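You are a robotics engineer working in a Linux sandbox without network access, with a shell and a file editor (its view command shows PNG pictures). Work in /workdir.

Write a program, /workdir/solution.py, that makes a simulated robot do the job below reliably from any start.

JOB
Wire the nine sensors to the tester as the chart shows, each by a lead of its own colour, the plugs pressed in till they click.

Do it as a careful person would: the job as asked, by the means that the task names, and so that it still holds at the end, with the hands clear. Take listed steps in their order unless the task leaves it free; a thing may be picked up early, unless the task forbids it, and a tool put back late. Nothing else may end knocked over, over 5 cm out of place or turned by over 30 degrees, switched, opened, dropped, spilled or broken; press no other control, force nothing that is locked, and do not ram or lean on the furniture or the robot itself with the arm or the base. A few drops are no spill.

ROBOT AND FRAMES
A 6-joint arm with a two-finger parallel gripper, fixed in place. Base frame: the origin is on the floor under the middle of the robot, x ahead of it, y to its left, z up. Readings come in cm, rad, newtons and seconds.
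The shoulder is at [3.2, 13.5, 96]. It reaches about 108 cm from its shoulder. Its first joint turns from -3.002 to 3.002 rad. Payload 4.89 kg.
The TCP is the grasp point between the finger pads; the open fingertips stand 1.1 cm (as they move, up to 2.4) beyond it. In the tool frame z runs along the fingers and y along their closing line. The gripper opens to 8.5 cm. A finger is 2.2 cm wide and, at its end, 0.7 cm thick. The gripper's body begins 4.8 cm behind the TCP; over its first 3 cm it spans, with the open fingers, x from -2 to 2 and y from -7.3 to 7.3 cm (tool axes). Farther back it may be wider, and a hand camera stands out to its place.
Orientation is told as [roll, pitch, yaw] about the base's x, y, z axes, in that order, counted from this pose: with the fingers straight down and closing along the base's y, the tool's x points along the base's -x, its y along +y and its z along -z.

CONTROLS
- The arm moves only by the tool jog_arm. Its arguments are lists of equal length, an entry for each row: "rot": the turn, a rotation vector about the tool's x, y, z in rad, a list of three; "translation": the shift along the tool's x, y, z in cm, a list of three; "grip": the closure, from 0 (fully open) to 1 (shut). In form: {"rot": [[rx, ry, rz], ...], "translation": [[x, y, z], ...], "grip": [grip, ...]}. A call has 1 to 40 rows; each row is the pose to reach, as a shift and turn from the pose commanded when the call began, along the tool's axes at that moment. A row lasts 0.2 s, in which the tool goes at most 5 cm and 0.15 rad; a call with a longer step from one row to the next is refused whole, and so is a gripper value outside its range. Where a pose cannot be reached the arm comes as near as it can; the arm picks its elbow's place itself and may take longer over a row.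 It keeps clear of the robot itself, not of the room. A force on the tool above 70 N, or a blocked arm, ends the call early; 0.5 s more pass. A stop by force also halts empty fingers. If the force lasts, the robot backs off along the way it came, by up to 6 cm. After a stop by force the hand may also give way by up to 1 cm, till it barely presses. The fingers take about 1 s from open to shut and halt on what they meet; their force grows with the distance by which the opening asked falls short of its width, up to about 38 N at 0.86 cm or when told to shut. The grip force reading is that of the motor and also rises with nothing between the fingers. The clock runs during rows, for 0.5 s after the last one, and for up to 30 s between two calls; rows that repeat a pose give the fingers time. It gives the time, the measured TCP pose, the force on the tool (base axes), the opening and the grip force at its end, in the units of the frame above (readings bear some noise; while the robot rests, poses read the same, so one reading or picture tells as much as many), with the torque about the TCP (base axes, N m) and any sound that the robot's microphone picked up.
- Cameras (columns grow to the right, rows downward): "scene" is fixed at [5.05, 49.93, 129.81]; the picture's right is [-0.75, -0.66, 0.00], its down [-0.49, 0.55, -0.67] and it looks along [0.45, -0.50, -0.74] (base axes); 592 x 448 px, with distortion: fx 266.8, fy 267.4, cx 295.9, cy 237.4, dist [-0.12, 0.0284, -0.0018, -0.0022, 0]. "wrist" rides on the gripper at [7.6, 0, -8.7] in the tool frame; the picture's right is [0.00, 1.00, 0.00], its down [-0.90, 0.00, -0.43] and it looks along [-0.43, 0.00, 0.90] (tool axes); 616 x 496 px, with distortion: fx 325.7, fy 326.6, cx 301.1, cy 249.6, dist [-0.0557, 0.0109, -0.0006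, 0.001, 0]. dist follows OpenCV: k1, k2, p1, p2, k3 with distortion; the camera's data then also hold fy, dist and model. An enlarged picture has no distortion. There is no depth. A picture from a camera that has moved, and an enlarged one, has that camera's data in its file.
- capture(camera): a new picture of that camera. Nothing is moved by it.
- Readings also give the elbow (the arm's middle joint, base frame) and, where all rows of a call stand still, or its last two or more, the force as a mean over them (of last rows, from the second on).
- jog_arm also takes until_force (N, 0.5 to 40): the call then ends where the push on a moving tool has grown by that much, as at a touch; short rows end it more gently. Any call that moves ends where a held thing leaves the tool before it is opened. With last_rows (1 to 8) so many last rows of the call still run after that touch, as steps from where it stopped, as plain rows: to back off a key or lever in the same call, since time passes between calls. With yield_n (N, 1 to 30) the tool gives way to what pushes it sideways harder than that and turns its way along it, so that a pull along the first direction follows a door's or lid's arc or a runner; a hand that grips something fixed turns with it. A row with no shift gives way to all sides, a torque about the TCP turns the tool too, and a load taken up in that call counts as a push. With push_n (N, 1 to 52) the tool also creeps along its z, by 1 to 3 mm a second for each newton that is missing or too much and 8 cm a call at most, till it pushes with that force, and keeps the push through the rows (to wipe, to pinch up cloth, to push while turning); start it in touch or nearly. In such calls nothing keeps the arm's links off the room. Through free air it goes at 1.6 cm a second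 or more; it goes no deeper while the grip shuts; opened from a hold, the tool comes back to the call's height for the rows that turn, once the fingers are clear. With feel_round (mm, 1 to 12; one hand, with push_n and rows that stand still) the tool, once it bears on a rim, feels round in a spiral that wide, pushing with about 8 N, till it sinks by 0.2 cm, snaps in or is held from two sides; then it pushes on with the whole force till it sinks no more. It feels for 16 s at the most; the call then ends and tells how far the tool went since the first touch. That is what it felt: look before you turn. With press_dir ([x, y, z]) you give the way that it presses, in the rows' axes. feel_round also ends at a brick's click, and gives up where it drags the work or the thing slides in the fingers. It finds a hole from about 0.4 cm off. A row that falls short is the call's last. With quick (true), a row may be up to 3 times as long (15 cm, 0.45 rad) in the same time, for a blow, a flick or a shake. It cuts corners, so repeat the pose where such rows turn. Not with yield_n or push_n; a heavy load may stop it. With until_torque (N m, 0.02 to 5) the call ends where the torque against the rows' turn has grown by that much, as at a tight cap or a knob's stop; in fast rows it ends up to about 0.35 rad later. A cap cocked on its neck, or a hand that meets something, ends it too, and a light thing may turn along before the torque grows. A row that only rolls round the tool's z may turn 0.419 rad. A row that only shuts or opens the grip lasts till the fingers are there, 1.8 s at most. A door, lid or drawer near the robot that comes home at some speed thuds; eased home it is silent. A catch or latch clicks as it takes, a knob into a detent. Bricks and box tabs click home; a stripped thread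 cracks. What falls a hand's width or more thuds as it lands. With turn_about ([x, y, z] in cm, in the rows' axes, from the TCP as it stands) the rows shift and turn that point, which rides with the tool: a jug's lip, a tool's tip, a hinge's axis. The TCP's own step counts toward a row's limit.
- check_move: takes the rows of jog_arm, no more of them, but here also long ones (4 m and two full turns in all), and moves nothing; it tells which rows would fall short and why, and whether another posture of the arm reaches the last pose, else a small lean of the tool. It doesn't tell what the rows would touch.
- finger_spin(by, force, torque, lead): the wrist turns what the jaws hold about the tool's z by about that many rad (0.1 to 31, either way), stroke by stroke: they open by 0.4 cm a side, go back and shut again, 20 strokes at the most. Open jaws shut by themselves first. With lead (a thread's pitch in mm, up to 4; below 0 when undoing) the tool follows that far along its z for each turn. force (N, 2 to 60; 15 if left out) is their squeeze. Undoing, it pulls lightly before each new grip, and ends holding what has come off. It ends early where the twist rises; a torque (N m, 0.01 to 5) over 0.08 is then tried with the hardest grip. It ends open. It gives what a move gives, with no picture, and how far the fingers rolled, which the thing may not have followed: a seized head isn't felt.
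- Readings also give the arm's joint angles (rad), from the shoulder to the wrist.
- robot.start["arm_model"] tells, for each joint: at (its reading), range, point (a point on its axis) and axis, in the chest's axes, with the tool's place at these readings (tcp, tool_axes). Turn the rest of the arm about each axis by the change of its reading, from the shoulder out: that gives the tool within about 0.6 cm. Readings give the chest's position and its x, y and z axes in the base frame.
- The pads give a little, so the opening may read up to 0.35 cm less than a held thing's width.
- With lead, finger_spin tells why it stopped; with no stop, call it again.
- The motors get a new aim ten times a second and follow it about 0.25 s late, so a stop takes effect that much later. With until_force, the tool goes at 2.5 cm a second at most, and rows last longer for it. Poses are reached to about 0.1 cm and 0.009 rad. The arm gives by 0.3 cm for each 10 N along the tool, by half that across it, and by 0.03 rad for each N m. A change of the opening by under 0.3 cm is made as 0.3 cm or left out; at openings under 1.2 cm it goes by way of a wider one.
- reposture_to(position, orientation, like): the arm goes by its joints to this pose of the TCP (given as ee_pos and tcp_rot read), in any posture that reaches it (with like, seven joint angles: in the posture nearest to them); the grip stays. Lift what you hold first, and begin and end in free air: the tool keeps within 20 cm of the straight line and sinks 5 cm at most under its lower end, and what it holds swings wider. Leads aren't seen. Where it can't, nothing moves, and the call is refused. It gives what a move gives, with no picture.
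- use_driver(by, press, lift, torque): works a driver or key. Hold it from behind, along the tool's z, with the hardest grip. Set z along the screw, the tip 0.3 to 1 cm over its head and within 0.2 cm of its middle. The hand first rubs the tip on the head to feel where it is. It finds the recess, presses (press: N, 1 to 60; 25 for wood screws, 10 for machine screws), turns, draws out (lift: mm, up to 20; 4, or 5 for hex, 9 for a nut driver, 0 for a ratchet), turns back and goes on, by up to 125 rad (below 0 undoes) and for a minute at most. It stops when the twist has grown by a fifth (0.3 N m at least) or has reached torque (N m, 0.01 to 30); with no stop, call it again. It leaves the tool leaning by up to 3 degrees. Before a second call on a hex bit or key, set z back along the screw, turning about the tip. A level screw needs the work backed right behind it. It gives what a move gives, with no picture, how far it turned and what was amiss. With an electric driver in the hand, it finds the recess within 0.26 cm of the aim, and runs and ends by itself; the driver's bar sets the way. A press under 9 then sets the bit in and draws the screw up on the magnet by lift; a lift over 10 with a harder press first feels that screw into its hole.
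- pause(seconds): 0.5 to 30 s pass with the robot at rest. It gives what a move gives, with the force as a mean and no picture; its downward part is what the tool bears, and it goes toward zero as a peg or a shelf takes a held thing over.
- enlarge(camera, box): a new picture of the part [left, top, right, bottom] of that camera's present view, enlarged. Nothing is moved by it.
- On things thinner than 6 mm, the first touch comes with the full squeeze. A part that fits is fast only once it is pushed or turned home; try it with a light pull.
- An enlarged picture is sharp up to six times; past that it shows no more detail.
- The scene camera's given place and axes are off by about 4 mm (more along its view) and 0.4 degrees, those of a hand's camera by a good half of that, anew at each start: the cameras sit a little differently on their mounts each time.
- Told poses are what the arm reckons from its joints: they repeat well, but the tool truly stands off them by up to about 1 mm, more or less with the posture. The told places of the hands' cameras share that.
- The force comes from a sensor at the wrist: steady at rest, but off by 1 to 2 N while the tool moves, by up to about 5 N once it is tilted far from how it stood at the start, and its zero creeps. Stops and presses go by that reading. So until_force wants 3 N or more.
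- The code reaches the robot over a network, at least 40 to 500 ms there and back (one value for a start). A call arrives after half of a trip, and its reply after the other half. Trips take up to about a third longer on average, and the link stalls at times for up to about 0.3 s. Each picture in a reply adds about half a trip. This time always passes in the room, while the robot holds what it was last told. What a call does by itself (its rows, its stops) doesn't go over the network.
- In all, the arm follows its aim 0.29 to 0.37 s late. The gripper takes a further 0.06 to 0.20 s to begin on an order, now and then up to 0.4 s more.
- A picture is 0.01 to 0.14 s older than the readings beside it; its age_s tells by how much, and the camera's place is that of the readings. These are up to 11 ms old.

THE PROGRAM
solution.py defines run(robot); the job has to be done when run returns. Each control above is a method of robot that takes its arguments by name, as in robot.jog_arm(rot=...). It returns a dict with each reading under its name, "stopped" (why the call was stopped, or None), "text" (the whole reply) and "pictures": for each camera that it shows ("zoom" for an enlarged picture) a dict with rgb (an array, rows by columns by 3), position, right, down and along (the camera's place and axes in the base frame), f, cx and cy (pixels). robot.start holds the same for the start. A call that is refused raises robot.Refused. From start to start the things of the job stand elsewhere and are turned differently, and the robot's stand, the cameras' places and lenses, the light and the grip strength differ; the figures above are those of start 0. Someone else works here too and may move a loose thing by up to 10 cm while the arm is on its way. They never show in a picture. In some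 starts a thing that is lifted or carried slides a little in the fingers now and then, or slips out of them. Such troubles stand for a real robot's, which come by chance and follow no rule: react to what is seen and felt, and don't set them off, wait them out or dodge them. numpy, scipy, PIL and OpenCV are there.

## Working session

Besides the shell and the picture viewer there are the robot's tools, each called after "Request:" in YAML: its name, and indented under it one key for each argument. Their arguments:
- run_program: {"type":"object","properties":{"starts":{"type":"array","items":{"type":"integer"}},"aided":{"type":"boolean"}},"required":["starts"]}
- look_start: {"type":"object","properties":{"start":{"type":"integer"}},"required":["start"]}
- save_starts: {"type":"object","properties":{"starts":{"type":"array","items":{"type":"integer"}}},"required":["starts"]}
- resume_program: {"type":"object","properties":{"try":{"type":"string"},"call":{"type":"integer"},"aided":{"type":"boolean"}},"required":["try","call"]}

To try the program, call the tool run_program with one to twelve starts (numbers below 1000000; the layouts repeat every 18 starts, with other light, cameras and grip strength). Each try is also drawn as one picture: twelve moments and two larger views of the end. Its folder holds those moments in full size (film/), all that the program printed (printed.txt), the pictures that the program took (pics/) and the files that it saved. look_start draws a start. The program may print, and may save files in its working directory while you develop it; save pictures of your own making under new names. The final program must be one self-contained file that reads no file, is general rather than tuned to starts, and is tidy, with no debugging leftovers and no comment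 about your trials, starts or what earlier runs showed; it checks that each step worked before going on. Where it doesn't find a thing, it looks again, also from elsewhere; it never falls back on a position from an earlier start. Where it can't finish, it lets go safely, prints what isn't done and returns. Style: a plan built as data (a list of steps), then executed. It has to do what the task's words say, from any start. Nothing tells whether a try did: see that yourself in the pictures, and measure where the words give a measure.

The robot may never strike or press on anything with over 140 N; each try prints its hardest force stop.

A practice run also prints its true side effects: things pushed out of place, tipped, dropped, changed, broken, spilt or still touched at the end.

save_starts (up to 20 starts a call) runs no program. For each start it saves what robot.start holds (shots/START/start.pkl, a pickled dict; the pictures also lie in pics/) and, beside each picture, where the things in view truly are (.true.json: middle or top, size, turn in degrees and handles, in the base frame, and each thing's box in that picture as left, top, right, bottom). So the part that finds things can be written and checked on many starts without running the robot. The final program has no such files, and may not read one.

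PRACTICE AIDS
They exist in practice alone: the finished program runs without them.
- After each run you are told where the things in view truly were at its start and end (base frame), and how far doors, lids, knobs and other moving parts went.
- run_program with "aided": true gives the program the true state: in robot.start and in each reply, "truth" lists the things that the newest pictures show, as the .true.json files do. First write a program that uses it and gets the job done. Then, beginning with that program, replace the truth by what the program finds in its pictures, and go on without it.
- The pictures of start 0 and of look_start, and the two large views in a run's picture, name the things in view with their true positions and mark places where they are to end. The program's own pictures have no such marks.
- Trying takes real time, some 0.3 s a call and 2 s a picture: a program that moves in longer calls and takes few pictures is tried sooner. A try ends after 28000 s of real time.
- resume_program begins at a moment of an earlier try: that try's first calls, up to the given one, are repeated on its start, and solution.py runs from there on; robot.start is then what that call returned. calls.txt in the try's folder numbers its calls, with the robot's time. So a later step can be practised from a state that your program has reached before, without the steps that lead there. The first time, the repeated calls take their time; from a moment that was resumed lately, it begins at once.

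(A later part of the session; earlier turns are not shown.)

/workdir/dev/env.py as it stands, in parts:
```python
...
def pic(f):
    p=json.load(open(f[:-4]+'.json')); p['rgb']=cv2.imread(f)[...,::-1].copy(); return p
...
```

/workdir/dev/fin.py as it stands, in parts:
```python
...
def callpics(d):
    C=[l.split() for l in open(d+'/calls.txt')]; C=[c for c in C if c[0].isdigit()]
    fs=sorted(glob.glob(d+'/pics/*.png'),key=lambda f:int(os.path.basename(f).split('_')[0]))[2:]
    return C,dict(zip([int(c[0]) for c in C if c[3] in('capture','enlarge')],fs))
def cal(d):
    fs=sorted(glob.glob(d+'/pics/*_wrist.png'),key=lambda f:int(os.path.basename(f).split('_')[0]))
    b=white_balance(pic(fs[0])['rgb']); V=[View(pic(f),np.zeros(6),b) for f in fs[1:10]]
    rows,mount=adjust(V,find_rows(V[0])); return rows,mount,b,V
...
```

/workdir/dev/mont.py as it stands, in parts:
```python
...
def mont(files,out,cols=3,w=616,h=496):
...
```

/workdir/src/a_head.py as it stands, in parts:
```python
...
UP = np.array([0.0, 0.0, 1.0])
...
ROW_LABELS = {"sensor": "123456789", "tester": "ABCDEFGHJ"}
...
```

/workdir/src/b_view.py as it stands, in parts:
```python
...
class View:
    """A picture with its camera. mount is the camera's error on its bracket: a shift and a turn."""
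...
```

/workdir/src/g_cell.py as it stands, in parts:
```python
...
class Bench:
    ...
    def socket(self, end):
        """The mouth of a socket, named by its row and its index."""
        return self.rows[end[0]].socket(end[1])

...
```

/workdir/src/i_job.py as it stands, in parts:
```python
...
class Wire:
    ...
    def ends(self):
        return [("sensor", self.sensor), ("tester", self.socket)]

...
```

Request:
run_program:
  starts: [224,225,226,227,228,229,230,231,232,233,234,235]

```text
start 224: the program ran to its end; ended at 1442 s after 570 calls; force stops 0; side effects: none; picture: runs/073_start224/film.png
truly, at the start (base frame, cm): red lead middle [54.3, 17.6, 74.3]; red plug middle [54.1, 8.1, 74.7], turned -72.0 degrees; red plug middle [58.1, 8.9, 74.7], turned -27.0 degrees; yellow lead middle [55.9, 29.6, 74.3]; yellow plug middle [53.3, 20.5, 74.7], turned -94.0 degrees; yellow plug middle [57.3, 20.3, 74.7], turned -43.0 degrees; blue lead middle [57.4, -51.4, 74.3]; blue plug middle [53.4, -42.8, 74.7], turned -74.0 degrees; blue plug middle [57.3, -41.9, 74.7], turned -9.0 degrees; red lead middle [74.6, 28.0, 74.3]; red plug middle [73.2, 18.6, 74.7], turned -87.0 degrees; red plug middle [77.2, 18.9, 74.7], turned -51.0 degrees; yellow lead middle [63.5, -23.2, 74.3]; yellow plug middle [59.0, -14.8, 74.7], turned -71.0 degrees; yellow plug middle [62.8, -13.7, 74.7], turned -6.0 degrees; blue lead middle [76.3, -48.4, 74.3]
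truly, at the end (base frame, cm): red lead middle [74.3, -9.6, 87.6]; red plug middle [70.5, -19.0, 82.1], turned -90.0 degrees; red plug middle [81.0, -3.0, 82.4], turned 56.0 degrees; yellow lead middle [74.9, -6.3, 83.4]; yellow plug middle [81.0, -7.0, 82.4], turned 37.0 degrees; yellow plug middle [70.4, 1.0, 82.1], turned -107.0 degrees; blue lead middle [73.5, -12.7, 87.5]; blue plug middle [70.5, -3.0, 82.0], turned -90.0 degrees; blue plug middle [81.0, -19.0, 82.4], turned 102.0 degrees; red lead middle [75.9, 7.3, 86.1]; red plug middle [70.5, 4.9, 82.0], turned -90.0 degrees; red plug middle [81.0, 1.0, 82.4], turned 46.0 degrees; yellow lead middle [74.1, -16.6, 87.0]; yellow plug middle [70.5, -11.0, 82.0], turned -90.0 degrees; yellow plug middle [81.0, -15.0, 82.4], turned 115.0 degrees; blue lead middle [75.6, -27.5, 89.7]
Another attempt at 4-A: something is in the way.
All nine sensors are wired.

start 225: the program ran to its end; ended at 1273 s after 512 calls; force stops 0; side effects: none; picture: runs/073_start225/film.png
truly, at the start (base frame, cm): red lead middle [63.5, 19.4, 74.3]; red plug middle [62.9, 9.8, 74.7], turned 69.0 degrees; red plug middle [66.3, 11.9, 74.7], turned -119.0 degrees; yellow lead middle [60.6, 34.3, 74.3]; yellow plug middle [57.9, 25.2, 74.7], turned -107.0 degrees; yellow plug middle [61.9, 24.9, 74.7], turned 174.0 degrees; blue lead middle [67.7, -29.3, 74.6]; blue plug middle [63.4, -22.2, 74.7], turned -117.0 degrees; blue plug middle [67.2, -21.0, 74.7], turned -31.0 degrees; red lead middle [78.0, 34.4, 74.3]; red plug middle [78.0, 25.0, 74.7], turned -79.0 degrees; red plug middle [81.9, 25.8, 74.7], turned -43.0 degrees; yellow lead middle [66.4, -18.3, 75.0]; yellow plug middle [62.5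, -14.3, 74.7], turned 179.0 degrees; yellow plug middle [66.4, -13.6, 74.7], turned -145.0 degrees; blue lead middle [76.8, -44.1, 74.3]
truly, at the end (base frame, cm): red lead middle [84.0, -7.4, 86.0]; red plug middle [75.5, -14.0, 82.0], turned -104.0 degrees; red plug middle [86.0, 2.0, 82.4], turned -141.0 degrees; yellow lead middle [79.8, -10.6, 84.6]; yellow plug middle [75.5, -18.0, 82.0], turned -105.0 degrees; yellow plug middle [86.0, -6.0, 82.4], turned -178.0 degrees; blue lead middle [77.5, -7.5, 86.4]; blue plug middle [75.5, 2.0, 82.0], turned -90.0 degrees; blue plug middle [86.0, -14.0, 82.4], turned 70.0 degrees; red lead middle [80.1, 6.7, 86.3]; red plug middle [86.0, 6.0, 82.4], turned 175.0 degrees; red plug middle [75.5, 10.0, 82.0], turned 105.0 degrees; yellow lead middle [82.2, -0.2, 84.8]; yellow plug middle [75.6, 6.0, 82.1], turned -150.0 degrees; yellow plug middle [86.0, -2.0, 82.4], turned 61.0 degrees; blue lead middle [79.5, -17.7, 90.0]
All nine sensors are wired.

start 226: the program ran to its end; ended at 1775 s after 595 calls; force stops 0; side effects: none; picture: runs/073_start226/film.png
truly, at the start (base frame, cm): red lead middle [60.9, 19.4, 74.3]; red plug middle [61.0, 9.9, 74.7], turned -79.0 degrees; red plug middle [64.9, 10.8, 74.7], turned -42.0 degrees; yellow lead middle [54.6, 22.1, 74.3]; yellow plug middle [53.3, 12.7, 74.7], turned -87.0 degrees; yellow plug middle [57.3, 13.0, 74.7], turned -51.0 degrees; blue lead middle [57.9, -30.3, 74.5]; blue plug middle [59.2, -20.8, 74.7], turned 141.0 degrees; blue plug middle [62.8, -22.5, 74.7], turned -27.0 degrees; red lead middle [75.7, 29.5, 74.3]; red plug middle [69.9, 22.0, 74.7], turned -117.0 degrees; red plug middle [73.5, 20.3, 74.7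], turned -81.0 degrees; yellow lead middle [56.6, -19.4, 74.5]; yellow plug middle [55.8, -13.9, 74.7], turned 60.0 degrees; yellow plug middle [59.8, -13.7, 74.7], turned -22.0 degrees; blue lead middle [74.1, -41.7, 74.3]
truly, at the end (base frame, cm): red lead middle [73.5, -4.5, 87.1]; red plug middle [70.5, -14.0, 82.1], turned -91.0 degrees; red plug middle [81.0, 2.0, 82.4], turned 56.0 degrees; yellow lead middle [74.6, -10.8, 88.3]; yellow plug middle [70.5, -18.1, 82.1], turned -107.0 degrees; yellow plug middle [81.0, -6.0, 82.4], turned 47.0 degrees; blue lead middle [74.9, -7.5, 88.7]; blue plug middle [70.5, 2.0, 82.0], turned -75.0 degrees; blue plug middle [81.0, -14.1, 82.5], turned -162.0 degrees; red lead middle [75.5, 11.5, 88.6]; red plug middle [70.5, 9.9, 82.1], turned -90.0 degrees; red plug middle [81.0, 6.0, 82.5], turned 54.0 degrees; yellow lead middle [77.4, -7.6, 83.5]; yellow plug middle [70.5, -6.1, 82.0], turned 142.0 degrees; yellow plug middle [81.0, -10.0, 82.4], turned 121.0 degrees; blue lead middle [75.7, -18.0, 84.1]
All nine sensors are wired.

start 227: the program ran to its end; ended at 1565 s after 613 calls; force stops 0; side effects: none; picture: runs/073_start227/film.png
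truly, at the start (base frame, cm): red lead middle [65.0, 24.3, 74.4]; red plug middle [65.9, 14.9, 74.7], turned -153.0 degrees; red plug middle [69.5, 16.6, 74.7], turned -71.0 degrees; yellow lead middle [65.7, 32.6, 74.3]; yellow plug middle [66.9, 23.2, 74.7], turned 114.0 degrees; yellow plug middle [70.7, 24.6, 74.7], turned -24.0 degrees; blue lead middle [67.8, -40.8, 74.5]; blue plug middle [64.5, -31.9, 74.7], turned -90.0 degrees; blue plug middle [68.0, -31.3, 74.7], turned -79.0 degrees; red lead middle [74.0, 32.4, 74.3]; red plug middle [76.0, 23.2, 74.7], turned -67.0 degrees; red plug middle [79.6, 24.9, 74.7], turned -31.0 degrees; yellow lead middle [75.0, -11.3, 74.3]; yellow plug middle [69.9, -3.8, 74.7], turned -101.0 degrees; yellow plug middle [73.3, -1.7, 74.7], turned 94.0 degrees; blue lead middle [82.3, -40.9, 74.3]
truly, at the end (base frame, cm): red lead middle [87.0, -2.4, 88.2]; red plug middle [80.5, -9.0, 82.1], turned -104.0 degrees; red plug middle [91.0, 7.0, 82.5], turned -115.0 degrees; yellow lead middle [84.6, -5.0, 85.4]; yellow plug middle [80.5, -13.0, 82.0], turned -106.0 degrees; yellow plug middle [91.0, -1.0, 82.4], turned -178.0 degrees; blue lead middle [85.2, -12.8, 86.3]; blue plug middle [91.0, -13.0, 82.4], turned 6.0 degrees; blue plug middle [80.5, -17.0, 82.0], turned 75.0 degrees; red lead middle [85.5, 15.3, 89.5]; red plug middle [80.5, 15.0, 82.0], turned -90.0 degrees; red plug middle [91.0, 11.0, 82.4], turned 91.0 degrees; yellow lead middle [85.1, 5.0, 82.9]; yellow plug middle [80.6, 11.1, 82.1], turned -74.0 degrees; yellow plug middle [91.0, 3.0, 82.5], turned 52.0 degrees; blue lead middle [84.4, -2.2, 88.6]
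Another attempt at 7-C: the plug sits badly in the fingers.
All nine sensors are wired.

start 228: the program ran to its end; ended at 1698 s after 651 calls; force stops 0; side effects: none; picture: runs/073_start228/film.png
truly, at the start (base frame, cm): red lead middle [63.8, 18.8, 74.3]; red plug middle [59.1, 10.7, 74.7], turned -109.0 degrees; red plug middle [62.9, 9.4, 74.7], turned -73.0 degrees; yellow lead middle [50.0, 22.9, 74.3]; yellow plug middle [47.5, 13.7, 74.7], turned -94.0 degrees; yellow plug middle [51.5, 13.5, 74.7], turned -58.0 degrees; blue lead middle [59.9, -38.1, 74.3]; blue plug middle [55.9, -29.5, 74.7], turned 104.0 degrees; blue plug middle [59.8, -28.6, 74.7], turned 35.0 degrees; red lead middle [70.7, 21.2, 74.3]; red plug middle [68.1, 12.1, 74.7], turned -95.0 degrees; red plug middle [72.1, 11.8, 74.7], turned -59.0 degrees; yellow lead middle [55.6, -22.0, 74.3]; yellow plug middle [52.7, -14.1, 74.7], turned -120.0 degrees; yellow plug middle [56.3, -12.5, 74.7], turned -124.0 degrees; blue lead middle [69.4, -56.4, 74.3]
truly, at the end (base frame, cm): red lead middle [68.9, -14.6, 87.0]; red plug middle [65.5, -24.0, 82.1], turned -92.0 degrees; red plug middle [76.0, -8.0, 82.5], turned 56.0 degrees; yellow lead middle [72.7, -4.3, 83.2]; yellow plug middle [65.5, -4.1, 82.1], turned -107.0 degrees; yellow plug middle [76.0, -11.9, 82.5], turned -164.0 degrees; blue lead middle [67.8, -18.2, 85.8]; blue plug middle [65.5, -8.1, 82.1], turned -88.0 degrees; blue plug middle [76.0, -24.0, 82.5], turned 110.0 degrees; red lead middle [70.7, 2.1, 87.9]; red plug middle [65.5, -0.1, 82.1], turned -90.0 degrees; red plug middle [76.1, -4.0, 82.5], turned 25.0 degrees; yellow lead middle [73.7, -24.4, 83.8]; yellow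 plug middle [65.5, -28.0, 82.0], turned 75.0 degrees; yellow plug middle [76.0, -16.0, 82.4], turned -132.0 degrees; blue lead middle [71.0, -33.4, 88.6]
Another attempt at 8-E: the plug sits badly in the fingers.
Another attempt at 8-E: the plug sits badly in the fingers.
All nine sensors are wired.

start 229: the program ran to its end; ended at 1558 s after 584 calls; force stops 0; side effects: none; picture: runs/073_start229/film.png
truly, at the start (base frame, cm): red lead middle [65.1, 8.1, 74.3]; red plug middle [59.5, 0.2, 74.7], turned 57.0 degrees; red plug middle [63.4, -0.7, 74.7], turned -132.0 degrees; yellow lead middle [59.9, 21.9, 74.3]; yellow plug middle [62.1, 12.7, 74.7], turned -65.0 degrees; yellow plug middle [65.7, 14.4, 74.7], turned 22.0 degrees; blue lead middle [65.6, -39.9, 74.3]; blue plug middle [63.6, -31.7, 74.7], turned -124.0 degrees; blue plug middle [67.4, -30.4, 74.7], turned -64.0 degrees; red lead middle [78.6, 18.2, 74.3]; red plug middle [78.1, 8.8, 74.7], turned -82.0 degrees; red plug middle [82.1, 9.5, 74.7], turned -46.0 degrees; yellow lead middle [66.5, -28.4, 74.3]; yellow plug middle [61.6, -20.3, 74.7], turned -52.0 degrees; yellow plug middle [65.4, -19.0, 74.7], turned 24.0 degrees; blue lead middle [78.7, -53.7, 74.3]
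truly, at the end (base frame, cm): red lead middle [83.9, -18.4, 84.8]; red plug middle [75.5, -24.0, 82.0], turned -105.0 degrees; red plug middle [86.0, -8.1, 82.5], turned -116.0 degrees; yellow lead middle [80.8, -21.2, 86.3]; yellow plug middle [75.5, -16.0, 82.0], turned -105.0 degrees; yellow plug middle [86.0, -20.0, 82.4], turned -175.0 degrees; blue lead middle [80.9, -17.2, 85.1]; blue plug middle [75.5, -8.0, 82.0], turned 0.0 degrees; blue plug middle [86.0, -24.0, 82.4], turned -5.0 degrees; red lead middle [80.4, -3.6, 86.3]; red plug middle [86.0, -4.0, 82.4], turned 174.0 degrees; red plug middle [75.5, 0.0, 82.0], turned 105.0 degrees; yellow lead middle [79.6, -11.0, 85.0]; yellow plug middle [75.5, -4.0, 82.0], turned -75.0 degrees; yellow plug middle [86.0, -12.0, 82.4], turned 107.0 degrees; blue lead middle [81.9, -33.1, 84.7]
Another attempt at 2-D: something is in the way.
All nine sensors are wired.

start 230: the program ran to its end; ended at 1293 s after 519 calls; force stops 0; side effects: none; picture: runs/073_start230/film.png
truly, at the start (base frame, cm): red lead middle [53.4, 19.0, 74.3]; red plug middle [48.9, 10.5, 74.7], turned 73.0 degrees; red plug middle [52.8, 9.8, 74.7], turned 6.0 degrees; yellow lead middle [48.0, 33.6, 74.3]; yellow plug middle [48.2, 24.2, 74.7], turned -78.0 degrees; yellow plug middle [52.1, 25.1, 74.7], turned -109.0 degrees; blue lead middle [51.7, -41.6, 74.3]; blue plug middle [49.4, -32.4, 74.7], turned -59.0 degrees; blue plug middle [53.4, -32.3, 74.7], turned 12.0 degrees; red lead middle [72.9, 30.7, 74.5]; red plug middle [66.0, 24.5, 74.7], turned -46.0 degrees; red plug middle [69.4, 21.8, 74.7], turned -17.0 degrees; yellow lead middle [55.8, -7.4, 74.3]; yellow plug middle [55.0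, 2.1, 74.7], turned -94.0 degrees; yellow plug middle [58.9, 1.6, 74.7], turned -29.0 degrees; blue lead middle [70.3, -41.1, 74.3]
truly, at the end (base frame, cm): red lead middle [71.8, -7.0, 89.0]; red plug middle [65.6, -14.0, 82.1], turned -105.0 degrees; red plug middle [76.0, 1.9, 82.5], turned -154.0 degrees; yellow lead middle [68.9, -11.2, 87.2]; yellow plug middle [76.0, -10.0, 82.4], turned -43.0 degrees; yellow plug middle [65.5, -6.0, 82.0], turned 107.0 degrees; blue lead middle [68.5, -7.9, 87.5]; blue plug middle [65.5, 2.0, 82.0], turned -89.0 degrees; blue plug middle [76.0, -14.0, 82.4], turned 124.0 degrees; red lead middle [70.6, 12.2, 87.9]; red plug middle [65.5, 10.0, 82.0], turned -90.0 degrees; red plug middle [76.1, 6.0, 82.5], turned 16.0 degrees; yellow lead middle [69.3, -1.5, 84.9]; yellow plug middle [65.5, 6.0, 82.1], turned -74.0 degrees; yellow plug middle [76.0, -2.0, 82.4], turned 144.0 degrees; blue lead middle [70.5, -23.5, 88.9]
All nine sensors are wired.

start 231: the program ran to its end; ended at 1604 s after 652 calls; force stops 0; side effects: none; picture: runs/073_start231/film.png
truly, at the start (base frame, cm): red lead middle [63.1, 21.5, 74.3]; red plug middle [65.6, 12.4, 74.7], turned 106.0 degrees; red plug middle [69.1, 14.2, 74.7], turned 127.0 degrees; yellow lead middle [62.2, 29.1, 74.4]; yellow plug middle [64.1, 19.8, 74.7], turned -67.0 degrees; yellow plug middle [67.7, 21.5, 74.7], turned 36.0 degrees; blue lead middle [72.0, -26.1, 74.5]; blue plug middle [66.1, -19.0, 74.7], turned 133.0 degrees; blue plug middle [69.5, -17.0, 74.7], turned 179.0 degrees; red lead middle [85.8, 33.5, 74.3]; red plug middle [80.0, 26.0, 74.7], turned -117.0 degrees; red plug middle [83.6, 24.3, 74.7], turned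 -81.0 degrees; yellow lead middle [68.7, -12.9, 74.3]; yellow plug middle [70.9, -5.3, 74.7], turned -155.0 degrees; yellow plug middle [74.8, -5.6, 74.7], turned 7.0 degrees; blue lead middle [84.0, -36.5, 74.3]
truly, at the end (base frame, cm): red lead middle [83.7, 0.5, 86.8]; red plug middle [80.5, -9.0, 82.0], turned -90.0 degrees; red plug middle [91.0, 7.0, 82.4], turned 86.0 degrees; yellow lead middle [85.2, 5.0, 86.2]; yellow plug middle [91.0, 3.0, 82.4], turned 173.0 degrees; yellow plug middle [80.5, 11.0, 82.0], turned 105.0 degrees; blue lead middle [87.0, -3.0, 83.7]; blue plug middle [91.0, -9.0, 82.4], turned -12.0 degrees; blue plug middle [80.5, 6.9, 82.1], turned 75.0 degrees; red lead middle [86.3, 13.8, 90.8]; red plug middle [80.6, 14.9, 82.1], turned -98.0 degrees; red plug middle [91.0, 11.0, 82.5], turned 90.0 degrees; yellow lead middle [86.8, -6.2, 83.0]; yellow plug middle [80.5, -1.0, 82.0], turned -74.0 degrees; yellow plug middle [91.0, -5.0, 82.6], turned -95.0 degrees; blue lead middle [85.0, -10.6, 87.2]
Another attempt at 3-G: the plug sits badly in the fingers.
Another attempt at 3-G: the plug sits badly in the fingers.
All nine sensors are wired.

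start 232: the program ran to its end; ended at 1594 s after 530 calls; force stops 0; side effects: none; picture: runs/073_start232/film.png
truly, at the start (base frame, cm): red lead middle [56.3, 18.8, 74.8]; red plug middle [49.4, 12.0, 74.7], turned 57.0 degrees; red plug middle [53.2, 10.7, 74.7], turned 152.0 degrees; yellow lead middle [49.0, 30.3, 74.3]; yellow plug middle [51.5, 21.2, 74.7], turned -93.0 degrees; yellow plug middle [55.1, 23.1, 74.7], turned 118.0 degrees; blue lead middle [54.2, -35.1, 74.3]; blue plug middle [52.1, -25.8, 74.7], turned -86.0 degrees; blue plug middle [56.1, -25.8, 74.7], turned -21.0 degrees; red lead middle [57.3, 25.9, 74.3]; red plug middle [61.0, 17.2, 74.7], turned 105.0 degrees; red plug middle [64.3, 19.5, 74.7], turned 6.0 degrees; yellow lead middle [52.5, -5.4, 74.3]; yellow plug middle [50.6, 3.8, 74.7], turned -88.0 degrees; yellow plug middle [54.6, 3.8, 74.7], turned -23.0 degrees; blue lead middle [71.0, -40.3, 74.3]
truly, at the end (base frame, cm): red lead middle [73.6, -7.2, 84.4]; red plug middle [65.6, -14.0, 82.1], turned -105.0 degrees; red plug middle [76.0, 2.0, 82.5], turned -123.0 degrees; yellow lead middle [70.0, -12.5, 87.1]; yellow plug middle [65.5, -18.0, 82.1], turned -105.0 degrees; yellow plug middle [76.0, -6.0, 82.4], turned 11.0 degrees; blue lead middle [68.9, -7.5, 88.5]; blue plug middle [65.5, 2.0, 82.0], turned -90.0 degrees; blue plug middle [76.0, -14.0, 82.4], turned 123.0 degrees; red lead middle [70.6, 12.0, 88.3]; red plug middle [65.5, 10.0, 82.0], turned -90.0 degrees; red plug middle [76.0, 6.0, 82.4], turned 31.0 degrees; yellow lead middle [69.5, -1.6, 84.0]; yellow plug middle [65.5, 6.1, 82.1], turned -75.0 degrees; yellow plug middle [76.0, -2.0, 82.4], turned 144.0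 degrees; blue lead middle [70.5, -23.3, 89.0]
All nine sensors are wired.

start 233: the program ran to its end; ended at 1548 s after 554 calls; force stops 0; side effects: none; picture: runs/073_start233/film.png
truly, at the start (base frame, cm): red lead middle [69.4, 35.5, 74.5]; red plug middle [63.7, 28.1, 74.7], turned -39.0 degrees; red plug middle [67.3, 26.3, 74.7], turned 27.0 degrees; yellow lead middle [52.2, 37.1, 74.3]; yellow plug middle [54.3, 27.9, 74.7], turned -97.0 degrees; yellow plug middle [57.9, 29.6, 74.7], turned -55.0 degrees; blue lead middle [57.9, -22.6, 74.4]; blue plug middle [58.7, -13.2, 74.7], turned -168.0 degrees; blue plug middle [62.6, -14.2, 74.7], turned 172.0 degrees; red lead middle [70.7, 40.6, 75.7]; red plug middle [71.2, 31.2, 74.9], turned -173.0 degrees; red plug middle [73.4, 32.1, 74.9], turned -163.0 degrees; yellow lead middle [59.6, -5.6, 74.3]; yellow plug middle [55.1, 2.7, 74.7], turned 90.0 degrees; yellow plug middle [59.0, 3.8, 74.7], turned -83.0 degrees; blue lead middle [74.2, -34.0, 74.3]
truly, at the end (base frame, cm): red lead middle [73.4, 5.7, 87.1]; red plug middle [70.5, -4.0, 82.1], turned -89.0 degrees; red plug middle [81.0, 12.0, 82.4], turned 56.0 degrees; yellow lead middle [75.0, 10.3, 86.4]; yellow plug middle [81.0, 8.0, 82.4], turned 174.0 degrees; yellow plug middle [70.5, 16.0, 82.0], turned 104.0 degrees; blue lead middle [74.2, 2.9, 86.0]; blue plug middle [70.5, 11.9, 82.1], turned -75.0 degrees; blue plug middle [81.0, -4.0, 82.4], turned 123.0 degrees; red lead middle [75.5, 21.2, 88.9]; red plug middle [70.5, 19.9, 82.1], turned -89.0 degrees; red plug middle [81.0, 16.0, 82.4], turned 69.0 degrees; yellow lead middle [77.1, 6.2, 85.3]; yellow plug middle [81.0, 0.0, 82.4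], turned -127.0 degrees; yellow plug middle [70.5, 3.9, 82.1], turned 73.0 degrees; blue lead middle [75.9, -14.0, 87.9]
All nine sensors are wired.

start 234: the program ran to its end; ended at 1422 s after 550 calls; force stops 0; side effects: none; picture: runs/073_start234/film.png
truly, at the start (base frame, cm): red lead middle [71.4, 18.0, 74.3]; red plug middle [65.7, 10.5, 74.7], turned -117.0 degrees; red plug middle [69.3, 8.8, 74.7], turned -80.0 degrees; yellow lead middle [64.3, 27.4, 74.3]; yellow plug middle [62.3, 18.1, 74.7], turned -91.0 degrees; yellow plug middle [66.3, 18.1, 74.7], turned -55.0 degrees; blue lead middle [65.9, -49.2, 74.3]; red lead middle [82.9, 28.1, 74.3]; red plug middle [78.3, 19.9, 74.7], turned -134.0 degrees; red plug middle [82.1, 18.6, 74.7], turned 93.0 degrees; yellow lead middle [66.4, -12.2, 74.3]; yellow plug middle [61.3, -4.2, 74.7], turned -66.0 degrees; yellow plug middle [65.0, -2.8, 74.7], turned -1.0 degrees; red lead middle [89.2, 28.9, 74.3]; red plug middle [86.6, 19.8, 74.7], turned 45.0 degrees; red plug middle [90.6, 19.6, 74.7], turned -62.0 degrees
truly, at the end (base frame, cm): red lead middle [79.0, -4.6, 87.0]; red plug middle [75.5, -14.0, 82.0], turned -106.0 degrees; red plug middle [86.0, 2.0, 82.4], turned 72.0 degrees; yellow lead middle [79.9, -10.2, 86.4]; yellow plug middle [75.5, -18.0, 82.0], turned -106.0 degrees; yellow plug middle [86.0, -6.0, 82.4], turned -177.0 degrees; blue lead middle [78.4, -7.7, 86.9]; blue plug middle [75.5, 2.0, 82.0], turned -90.0 degrees; blue plug middle [86.0, -14.0, 82.4], turned 94.0 degrees; red lead middle [80.3, 10.6, 89.6]; red plug middle [75.5, 10.0, 82.0], turned -90.0 degrees; red plug middle [86.0, 6.0, 82.4], turned 76.0 degrees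; yellow lead middle [79.4, -1.4, 84.7]; yellow plug middle [75.5, 6.0, 82.0], turned -75.0 degrees; yellow plug middle [86.0, -2.0, 82.4], turned 106.0 degrees; blue lead middle [79.9, -22.5, 88.3]
All nine sensors are wired.

start 235: the program ran to its end; ended at 1430 s after 572 calls; force stops 0; side effects: none; picture: runs/073_start235/film.png
truly, at the start (base frame, cm): red lead middle [67.2, 36.8, 74.3]; red plug middle [62.7, 28.4, 74.7], turned -119.0 degrees; red plug middle [66.5, 27.3, 74.7], turned -55.0 degrees; yellow lead middle [57.8, 30.8, 74.3]; yellow plug middle [57.2, 21.4, 74.7], turned -94.0 degrees; yellow plug middle [61.2, 22.0, 74.7], turned -30.0 degrees; blue lead middle [59.3, -28.1, 74.3]; blue plug middle [56.2, -19.5, 74.7], turned -135.0 degrees; blue plug middle [60.1, -18.4, 74.7], turned 81.0 degrees; red lead middle [73.4, 36.6, 74.3]; red plug middle [70.5, 27.7, 74.7], turned -129.0 degrees; red plug middle [74.4, 27.2, 74.7], turned 66.0 degrees; yellow lead middle [60.1, -10.8, 74.3]; yellow plug middle [58.0, -1.8, 74.7], turned -115.0 degrees; yellow plug middle [62.0, -1.4, 74.7], turned -89.0 degrees; blue lead middle [76.4, -39.4, 74.3]
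truly, at the end (base frame, cm): red lead middle [73.3, 0.6, 86.9]; red plug middle [70.5, -9.0, 82.0], turned -89.0 degrees; red plug middle [81.0, 7.0, 82.4], turned 57.0 degrees; yellow lead middle [77.5, 1.1, 86.1]; yellow plug middle [70.5, -1.1, 82.1], turned -107.0 degrees; yellow plug middle [81.0, -5.0, 82.4], turned 44.0 degrees; blue lead middle [73.9, -2.6, 86.3]; blue plug middle [70.5, 6.9, 82.1], turned -89.0 degrees; blue plug middle [81.0, -9.0, 82.4], turned 101.0 degrees; red lead middle [75.5, 16.3, 88.7]; red plug middle [70.5, 14.9, 82.0], turned -89.0 degrees; red plug middle [81.0, 11.0, 82.4], turned 61.0 degrees; yellow lead middle [77.6, -7.7, 83.7]; yellow plug middle [81.0, -1.0, 82.4], turned 47.0 degrees; yellow plug middle [70.5, -13.1, 82.1], turned 74.0 degrees; blue lead middle [76.6, -17.6, 88.3]
Another attempt at 8-E: the plug sits badly in the fingers.
All nine sensors are wired.
```

```bash
cd /workdir; cat dev/post.py; cat dev/fin.py; head -30 runs/073_start231/calls.txt; ls runs/073_start231/pics | wc -l
```

```text
"""python3 dev/post.py dirs : order of presses and the checks of log-less runs"""
import sys
A=sys.argv[1:]; sys.argv=['x']
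exec(open('/workdir/dev/fin.py').read())
say=lambda *a:None
def name(e): return ROW_LABELS[e[0]][e[1]]
def post(d):
    f='/workdir/tmp/post_'+os.path.basename(d)+'.txt'
    if os.path.exists(f): return open(f).read()
    rows,mount,b,V=cal(d); C,P=callpics(d); out=[]; grp=[]; fr=rows['sensor']
    ends=[(k,i) for k in rows for i in range(9)]
    def flush():
        if len(grp)>=12:
            views=[View(pic(P[n]),mount,b) for n in grp[:12]]
            r={e:rise_of(views,seated_plug(ROW_COLOURS[e[0]][e[1]],rows[e[0]].socket(e[1]))) for e in ends}
            out.append(f'<{grp[0]} '+' '.join(f'{name(e)}:{x:.2f}' for e,x in r.items() if x>0.12)+'>')
        grp.clear()
    for n in sorted(P):
        j=json.load(open(P[n][:-4]+'.json'))
        if 'wrist' in P[n]:
            ax=np.array([j[k] for k in('right','down','along')]).T; s=ax@[0,-0.319,0.948]
            t=fr.local(np.array(j['position'])+30*s)
            if n>20 and (grp or abs(t[0]-5)<7 and abs(abs(t[1])-9)<6 and s[2]>-0.9): grp.append(n)
            if len(grp)==12: flush()
        else:
            flush()
            v=View(dict(j,rgb=np.zeros((2,2,3))),mount); c=v.position+13.6*v.ray([v.centre[0]*0+pic(P[n])['rgb'].shape[1]/2,pic(P[n])['rgb'].shape[0]/2])
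            e=min(ends,key=lambda e:np.linalg.norm(rows[e[0]].socket(e[1])+3.6*UP-c))
            if np.linalg.norm(rows[e[0]].socket(e[1])+3.6*UP-c)<1.0: out.append(f'{name(e)}@{n}')
    flush(); s=os.path.basename(d)+' '+' '.join(out); open(f,'w').write(s); return s
from multiprocessing import Pool
with Pool(4) as p:
    for s in p.imap(post,A): print(s)
"""python3 dev/fin.py dir a b : compact call list of a final (log-less) run"""
exec(open('/workdir/dev/env.py').read())
def callpics(d):
    C=[l.split() for l in open(d+'/calls.txt')]; C=[c for c in C if c[0].isdigit()]
    fs=sorted(glob.glob(d+'/pics/*.png'),key=lambda f:int(os.path.basename(f).split('_')[0]))[2:]
    return C,dict(zip([int(c[0]) for c in C if c[3] in('capture','enlarge')],fs))
def cal(d):
    fs=sorted(glob.glob(d+'/pics/*_wrist.png'),key=lambda f:int(os.path.basename(f).split('_')[0]))
    b=white_balance(pic(fs[0])['rgb']); V=[View(pic(f),np.zeros(6),b) for f in fs[1:10]]
    rows,mount=adjust(V,find_rows(V[0])); return rows,mount,b,V
if __name__=='__main__' and sys.argv[0].endswith('fin.py'):
    C,P=callpics(sys.argv[1]); t0=0; out=''
    for c in C:
        n=int(c[0]); t=float(c[1])
        if int(sys.argv[2])<=n<=int(sys.argv[3]):
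            out+=f" [{n}:{os.path.basename(P[n]).split('_')[0]}{os.path.basename(P[n]).split('_')[1][0]}]" if n in P else ' %.0f'%(t-t0)
        t0=t
    print(out)
1 3.9 s jog_arm
2 3.9 s capture
3 6.4 s jog_arm
4 6.4 s capture
5 10.4 s jog_arm
6 10.4 s capture
7 12.9 s jog_arm
8 13.0 s capture
9 15.5 s jog_arm
10 15.5 s capture
11 17.1 s jog_arm
12 17.1 s capture
13 19.5 s jog_arm
14 19.6 s capture
15 21.9 s jog_arm
16 22.0 s capture
17 23.6 s jog_arm
18 23.6 s capture
19 46.5 s jog_arm
20 49.6 s jog_arm
21 49.7 s enlarge
22 51.3 s jog_arm
23 52.8 s jog_arm
24 54.3 s jog_arm
25 62.5 s jog_arm
26 67.8 s jog_arm
27 74.6 s jog_arm
28 76.5 s jog_arm
29 79.4 s jog_arm
30 81.1 s jog_arm
328
```

View /workdir/runs/073_start231/film.png

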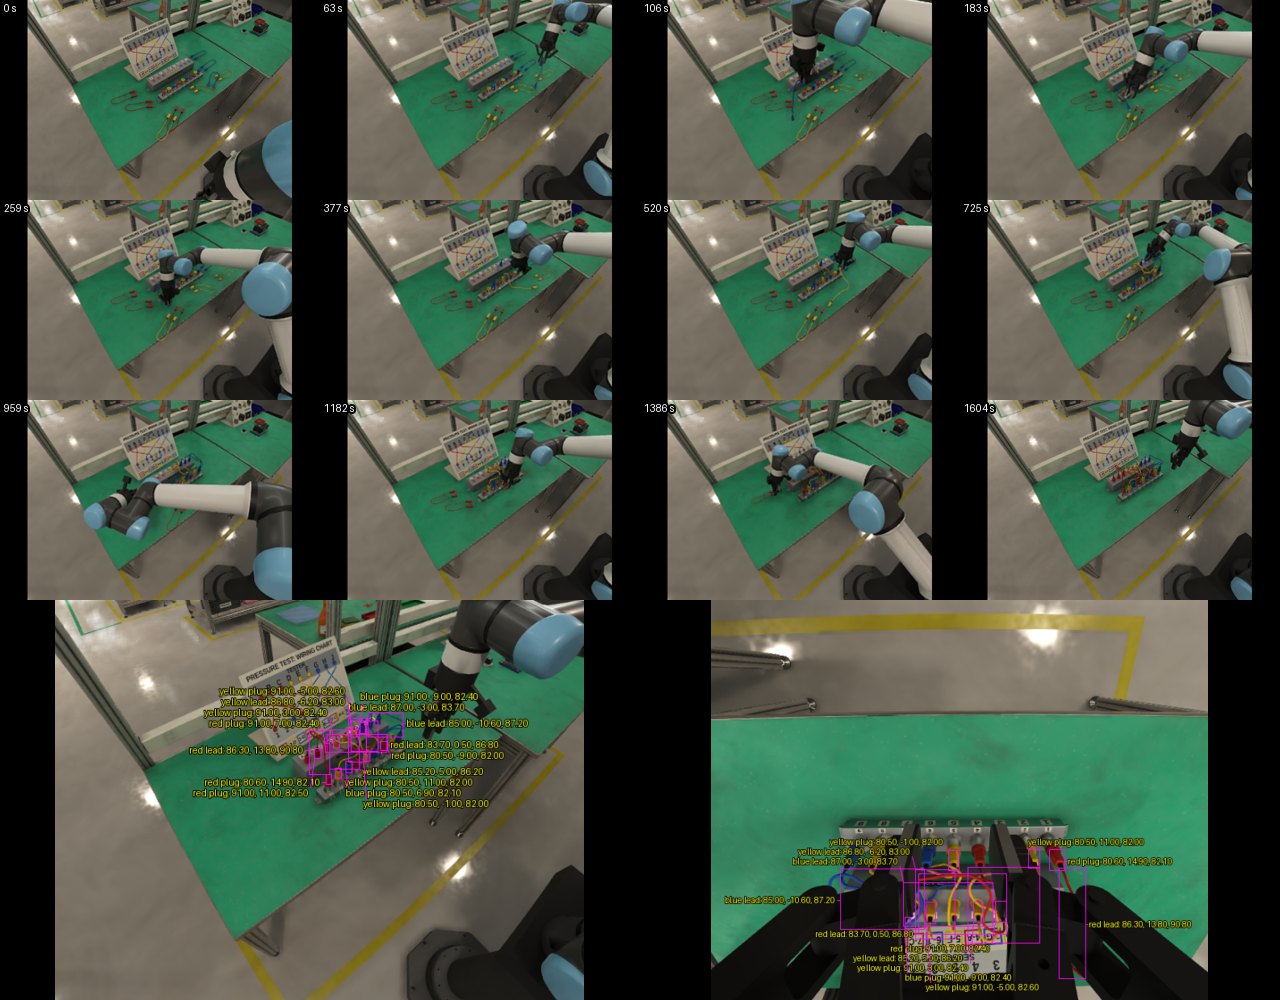

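```bash
cd /workdir && python3 dev/post.py runs/073_* 2>&1 | cut -c1-900
```

```text
073_start224 8@32 E@58 2@84 D@110 7@136 C@163 1@189 B@216 4@243 4@281 A@308 5@334 F@361 3@387 G@416 9@443 H@472 6@509 J@536 <546 9:0.12>
073_start225 2@32 D@56 7@82 C@107 1@133 B@160 4@186 A@213 8@239 E@265 5@291 F@318 3@344 G@371 9@397 H@424 6@451 J@478 <488 >
073_start226 5@39 5@78 F@104 3@141 G@175 8@203 E@230 9@256 H@283 2@309 D@336 6@362 J@389 7@415 C@445 1@471 B@498 4@535 A@562 <571 7:0.14 8:0.19 C:0.16 F:0.14 G:0.14 J:0.19>
073_start227 2@32 D@59 7@92 C@151 8@179 E@206 1@232 B@258 4@300 4@305 A@335 5@370 F@397 3@432 G@460 9@488 H@515 6@552 J@579 <589 >
073_start228 5@32 5@41 F@68 8@94 E@196 2@222 D@249 7@275 C@304 3@330 G@358 9@384 H@411 6@438 6@446 6@455 6@464 6@473 J@506 1@532 B@559 4@585 A@612 A@617 <627 >
073_start229 2@33 D@82 7@108 C@134 8@160 E@187 1@213 1@224 B@251 4@277 A@304 5@330 F@357 F@366 F@372 3@398 G@425 9@452 H@479 6@516 J@543 <553 G:inf>
073_start230 2@32 D@59 7@85 C@111 8@137 E@164 5@190 F@217 1@243 B@272 3@298 G@324 9@350 H@377 6@403 J@430 4@456 A@485 <495 >
073_start231 3@39 G@123 5@151 F@178 F@187 F@196 8@222 E@249 9@275 H@302 6@340 J@367 2@402 D@429 7@457 C@486 1@513 B@540 B@548 4@586 A@613 <628 B:0.13 F:0.17>
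073_start232 2@32 D@59 7@92 C@118 8@146 E@172 1@203 B@230 4@255 A@282 5@308 F@337 3@363 G@390 9@416 H@443 6@469 J@496 <506 >
073_start233 5@32 F@59 3@92 G@119 9@154 H@181 8@216 E@243 6@271 J@298 2@324 D@351 7@384 C@411 1@439 B@466 4@492 A@520 <530 >
073_start234 2@32 D@59 7@85 C@112 8@138 E@165 1@198 B@225 4@253 A@280 5@306 F@333 3@359 G@386 9@423 H@450 6@490 J@517 <526 >
073_start235 5@32 F@59 8@85 E@148 2@175 D@202 3@228 G@255 G@264 9@289 H@316 6@342 J@369 7@395 C@422 1@448 B@475 4@501 A@531 <541 G:inf>
```

```bash
cd /workdir && python3 dev/fin.py runs/073_start231 165 215; python3 dev/fin.py runs/073_start231 624 652; cat tmp/fp.py; cat tmp/fq.py
```

```text
 [165:197w] 3 3 [168:200z] 2 2 2 [172:204z] 4 4 10 [176:209z] 6 [178:211z] 1 2 3 4 2 [184:218z] 8 1 [187:221z] 1 2 2 3 2 [193:228z] 6 1 [196:231z] 1 2 2 1 1 1 2 6 2 [206:242w] 3 [208:244w] 7 3 [211:247z] 2 2 2 [215:252z]
 6 6 6 7 [628:686w] 2 [630:688w] 2 [632:690w] 2 [634:692w] 2 [636:694w] 2 [638:696w] 3 [640:698w] 2 [642:700w] 2 [644:702w] 2 [646:704w] 2 [648:706w] 3 [650:708w] 13 2
"""python3 tmp/fp.py dir cols w n1 n2 ..: montage of pictures by call number of a log-less run"""
import sys
A=sys.argv[1:]; sys.argv=['x']
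exec(open('/workdir/dev/fin.py').read())
C,P=callpics(A[0]); ims=[]
for n in A[3:]:
    im=cv2.imread(P[int(n)]); im=cv2.resize(im,(616,496),interpolation=cv2.INTER_AREA); cv2.putText(im,n,(8,30),0,1,(255,0,255),2); ims.append(im)
mont(ims,'/workdir/tmp/m.png',int(A[1]),int(A[2]),int(int(A[2])*.8))
"""python3 tmp/fq.py cols w dir:n,n,n dir:n..  (nearest picture at or before n; suffix w = wrist, crop of the upper 60%)"""
import sys
A=sys.argv[1:]; sys.argv=['x']
exec(open('/workdir/dev/fin.py').read())
ims=[]
for a in A[2:]:
    d,ns=a.split(':'); d=(glob.glob('keep/*_start'+d)+glob.glob('runs/*_start'+d))[0] if '/' not in d else d
    C,P=callpics(d)
    for n in ns.split(','):
        w=n.endswith('w'); n=max(m for m in P if m<=int(n.rstrip('w')) and (not w or 'wrist' in P[m]))
        im=cv2.imread(P[n]); im=cv2.resize(im[:330,100:510] if w else im,(616,496),interpolation=cv2.INTER_CUBIC if w else cv2.INTER_AREA); cv2.putText(im,f"{d.split('start')[1]}:{n}",(8,480),0,1,(255,0,255),2); ims.append(im)
mont(ims,'/workdir/tmp/m.png',int(A[0]),int(A[1]),int(int(A[1])*.8))
```

```bash
cd /workdir && python3 tmp/fp.py runs/073_start231 3 500 176 178 184 187 193 196
```

```text
(no output)
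```

View /workdir/tmp/m.png

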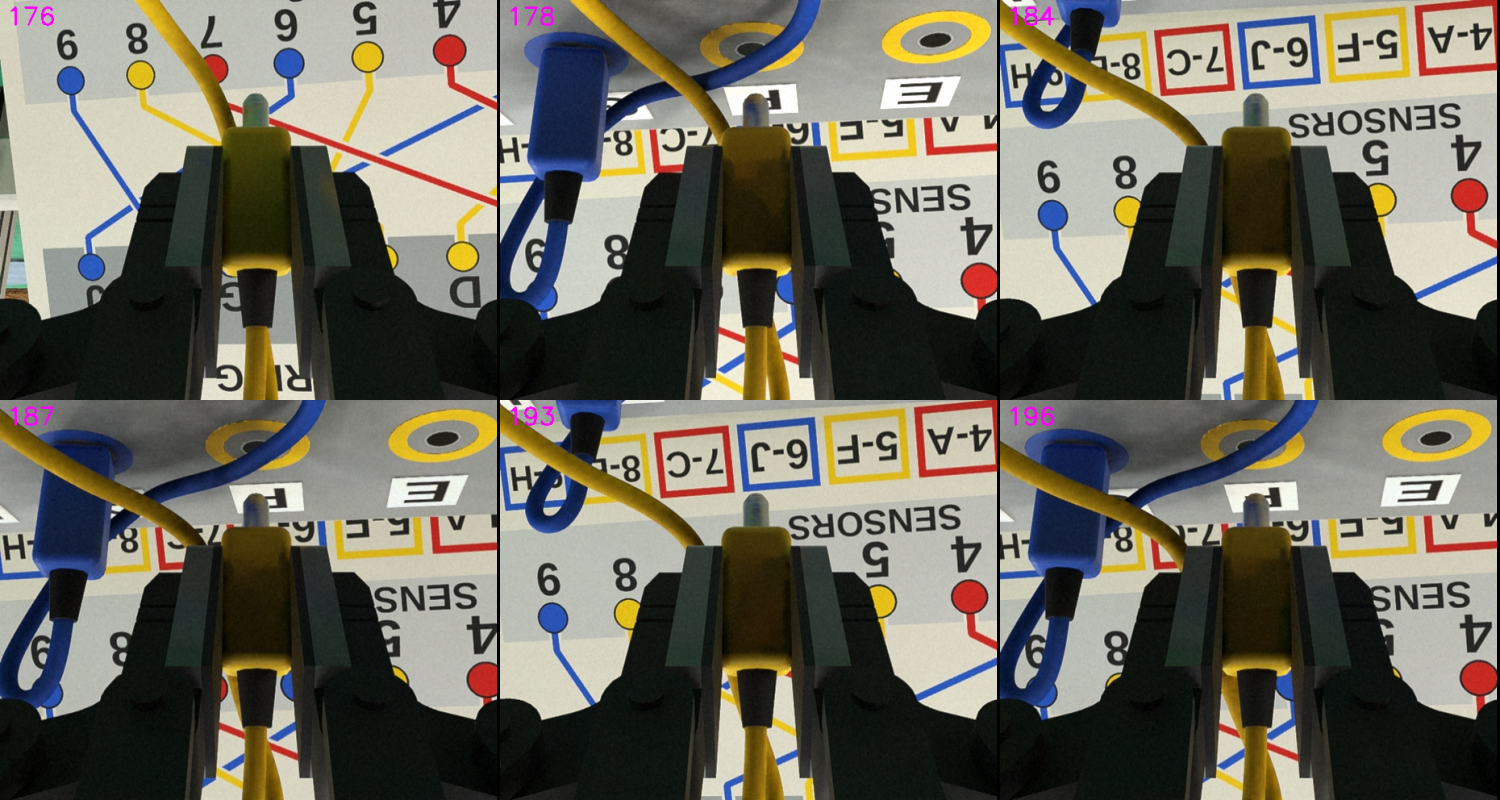

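```bash
cd /workdir && cat > tmp/crop.py <<'EOF'
"""python3 tmp/crop.py dir label n1 n2 ...: crops round a socket"""
import sys
A=sys.argv[1:]; sys.argv=['x']
exec(open('/workdir/dev/fin.py').read())
rows,mount,b,V=cal(A[0]); C,P=callpics(A[0]); ims=[]
k='sensor' if A[1].isdigit() else 'tester'; s=rows[k].socket(ROW_LABELS[k].index(A[1]))
for n in A[2:]:
    v=View(pic(P[int(n)]),mount,b); u=np.round(v.project(s+0.7*UP)).astype(int).ravel()
    im=cv2.imread(P[int(n)]); im=cv2.copyMakeBorder(im,60,60,60,60,0)
    c=im[max(u[1]+20,0):u[1]+100,max(u[0]+10,0):u[0]+110]
    if c.shape[:2]!=(80,100): continue
    c=cv2.resize(c,(500,400),interpolation=cv2.INTER_CUBIC); cv2.putText(c,n,(8,30),0,1,(255,0,255),2); ims.append(c)
mont(ims,'/workdir/tmp/m.png',4,375,300)
EOF
grep -n "def " src/b_view.py; python3 tmp/crop.py runs/073_start231 F 628 630 632 634 636 638 640 642 644 646 648 650
```

```text
6:    def __init__(self, picture, mount=np.zeros(6), balance=1.0):
17:    def remount(self, mount):
22:    def distort(self, q):
30:    def pixel(self, points):
35:    def ray(self, pixels):
42:    def at_height(self, pixels, z):
46:    def scale(self, point):
50:    def shows(self, points, margin=2):
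54:    def tint(self, colour):
60:    def sample(self, image, points):
64:def white_balance(rgb):
72:def tint(rgb, colour):
85:def sample(image, pixels):
93:def disc(radius):
98:def work_centre(view):Traceback (most recent call last):
  File "/workdir/tmp/crop.py", line 8, in <module>
    v=View(pic(P[int(n)]),mount,b); u=np.round(v.project(s+0.7*UP)).astype(int).ravel()
                                               ^^^^^^^^^
AttributeError: 'View' object has no attribute 'project'
```

```bash
cd /workdir && sed -i 's/v.project/v.pixel/' tmp/crop.py && python3 tmp/crop.py runs/073_start231 F 628 630 632 634 636 638 640 642 644 646 648 650
```

```text
(no output)
```

View /workdir/tmp/m.png

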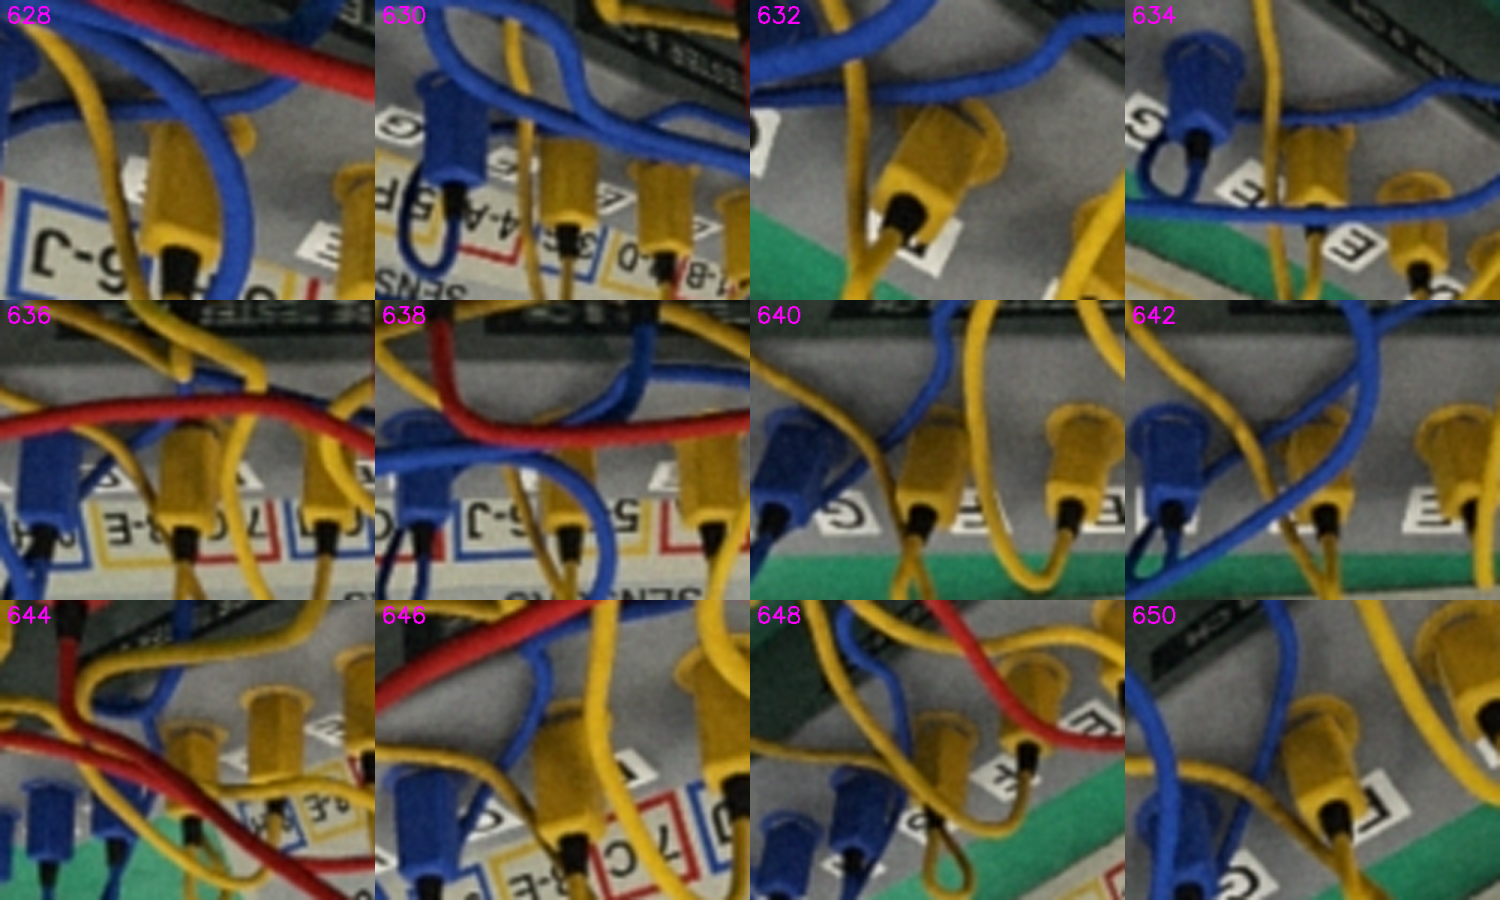

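```bash
cd /workdir && cat > tmp/ends.py <<'EOF'
"""python3 tmp/ends.py dirs : two check views of each finished rack"""
import sys
A=sys.argv[1:]; sys.argv=['x']
exec(open('/workdir/dev/fin.py').read())
import re
ims=[]
for d in A:
    C,P=callpics(d); n0=int(re.findall(r'<(\d+)',open('/workdir/tmp/post_'+os.path.basename(d)+'.txt').read())[-1])
    ns=[n for n in sorted(P) if n>=n0][:12]
    for n in (ns[7],ns[6]):
        im=cv2.imread(P[n])[:250,58:558].copy(); cv2.putText(im,d.split('start')[1],(8,240),0,.8,(255,0,255),2); ims.append(im)
mont(ims,'/workdir/tmp/m.png',4,500,250)
EOF
python3 tmp/ends.py runs/073_*
```

```text
(no output)
```

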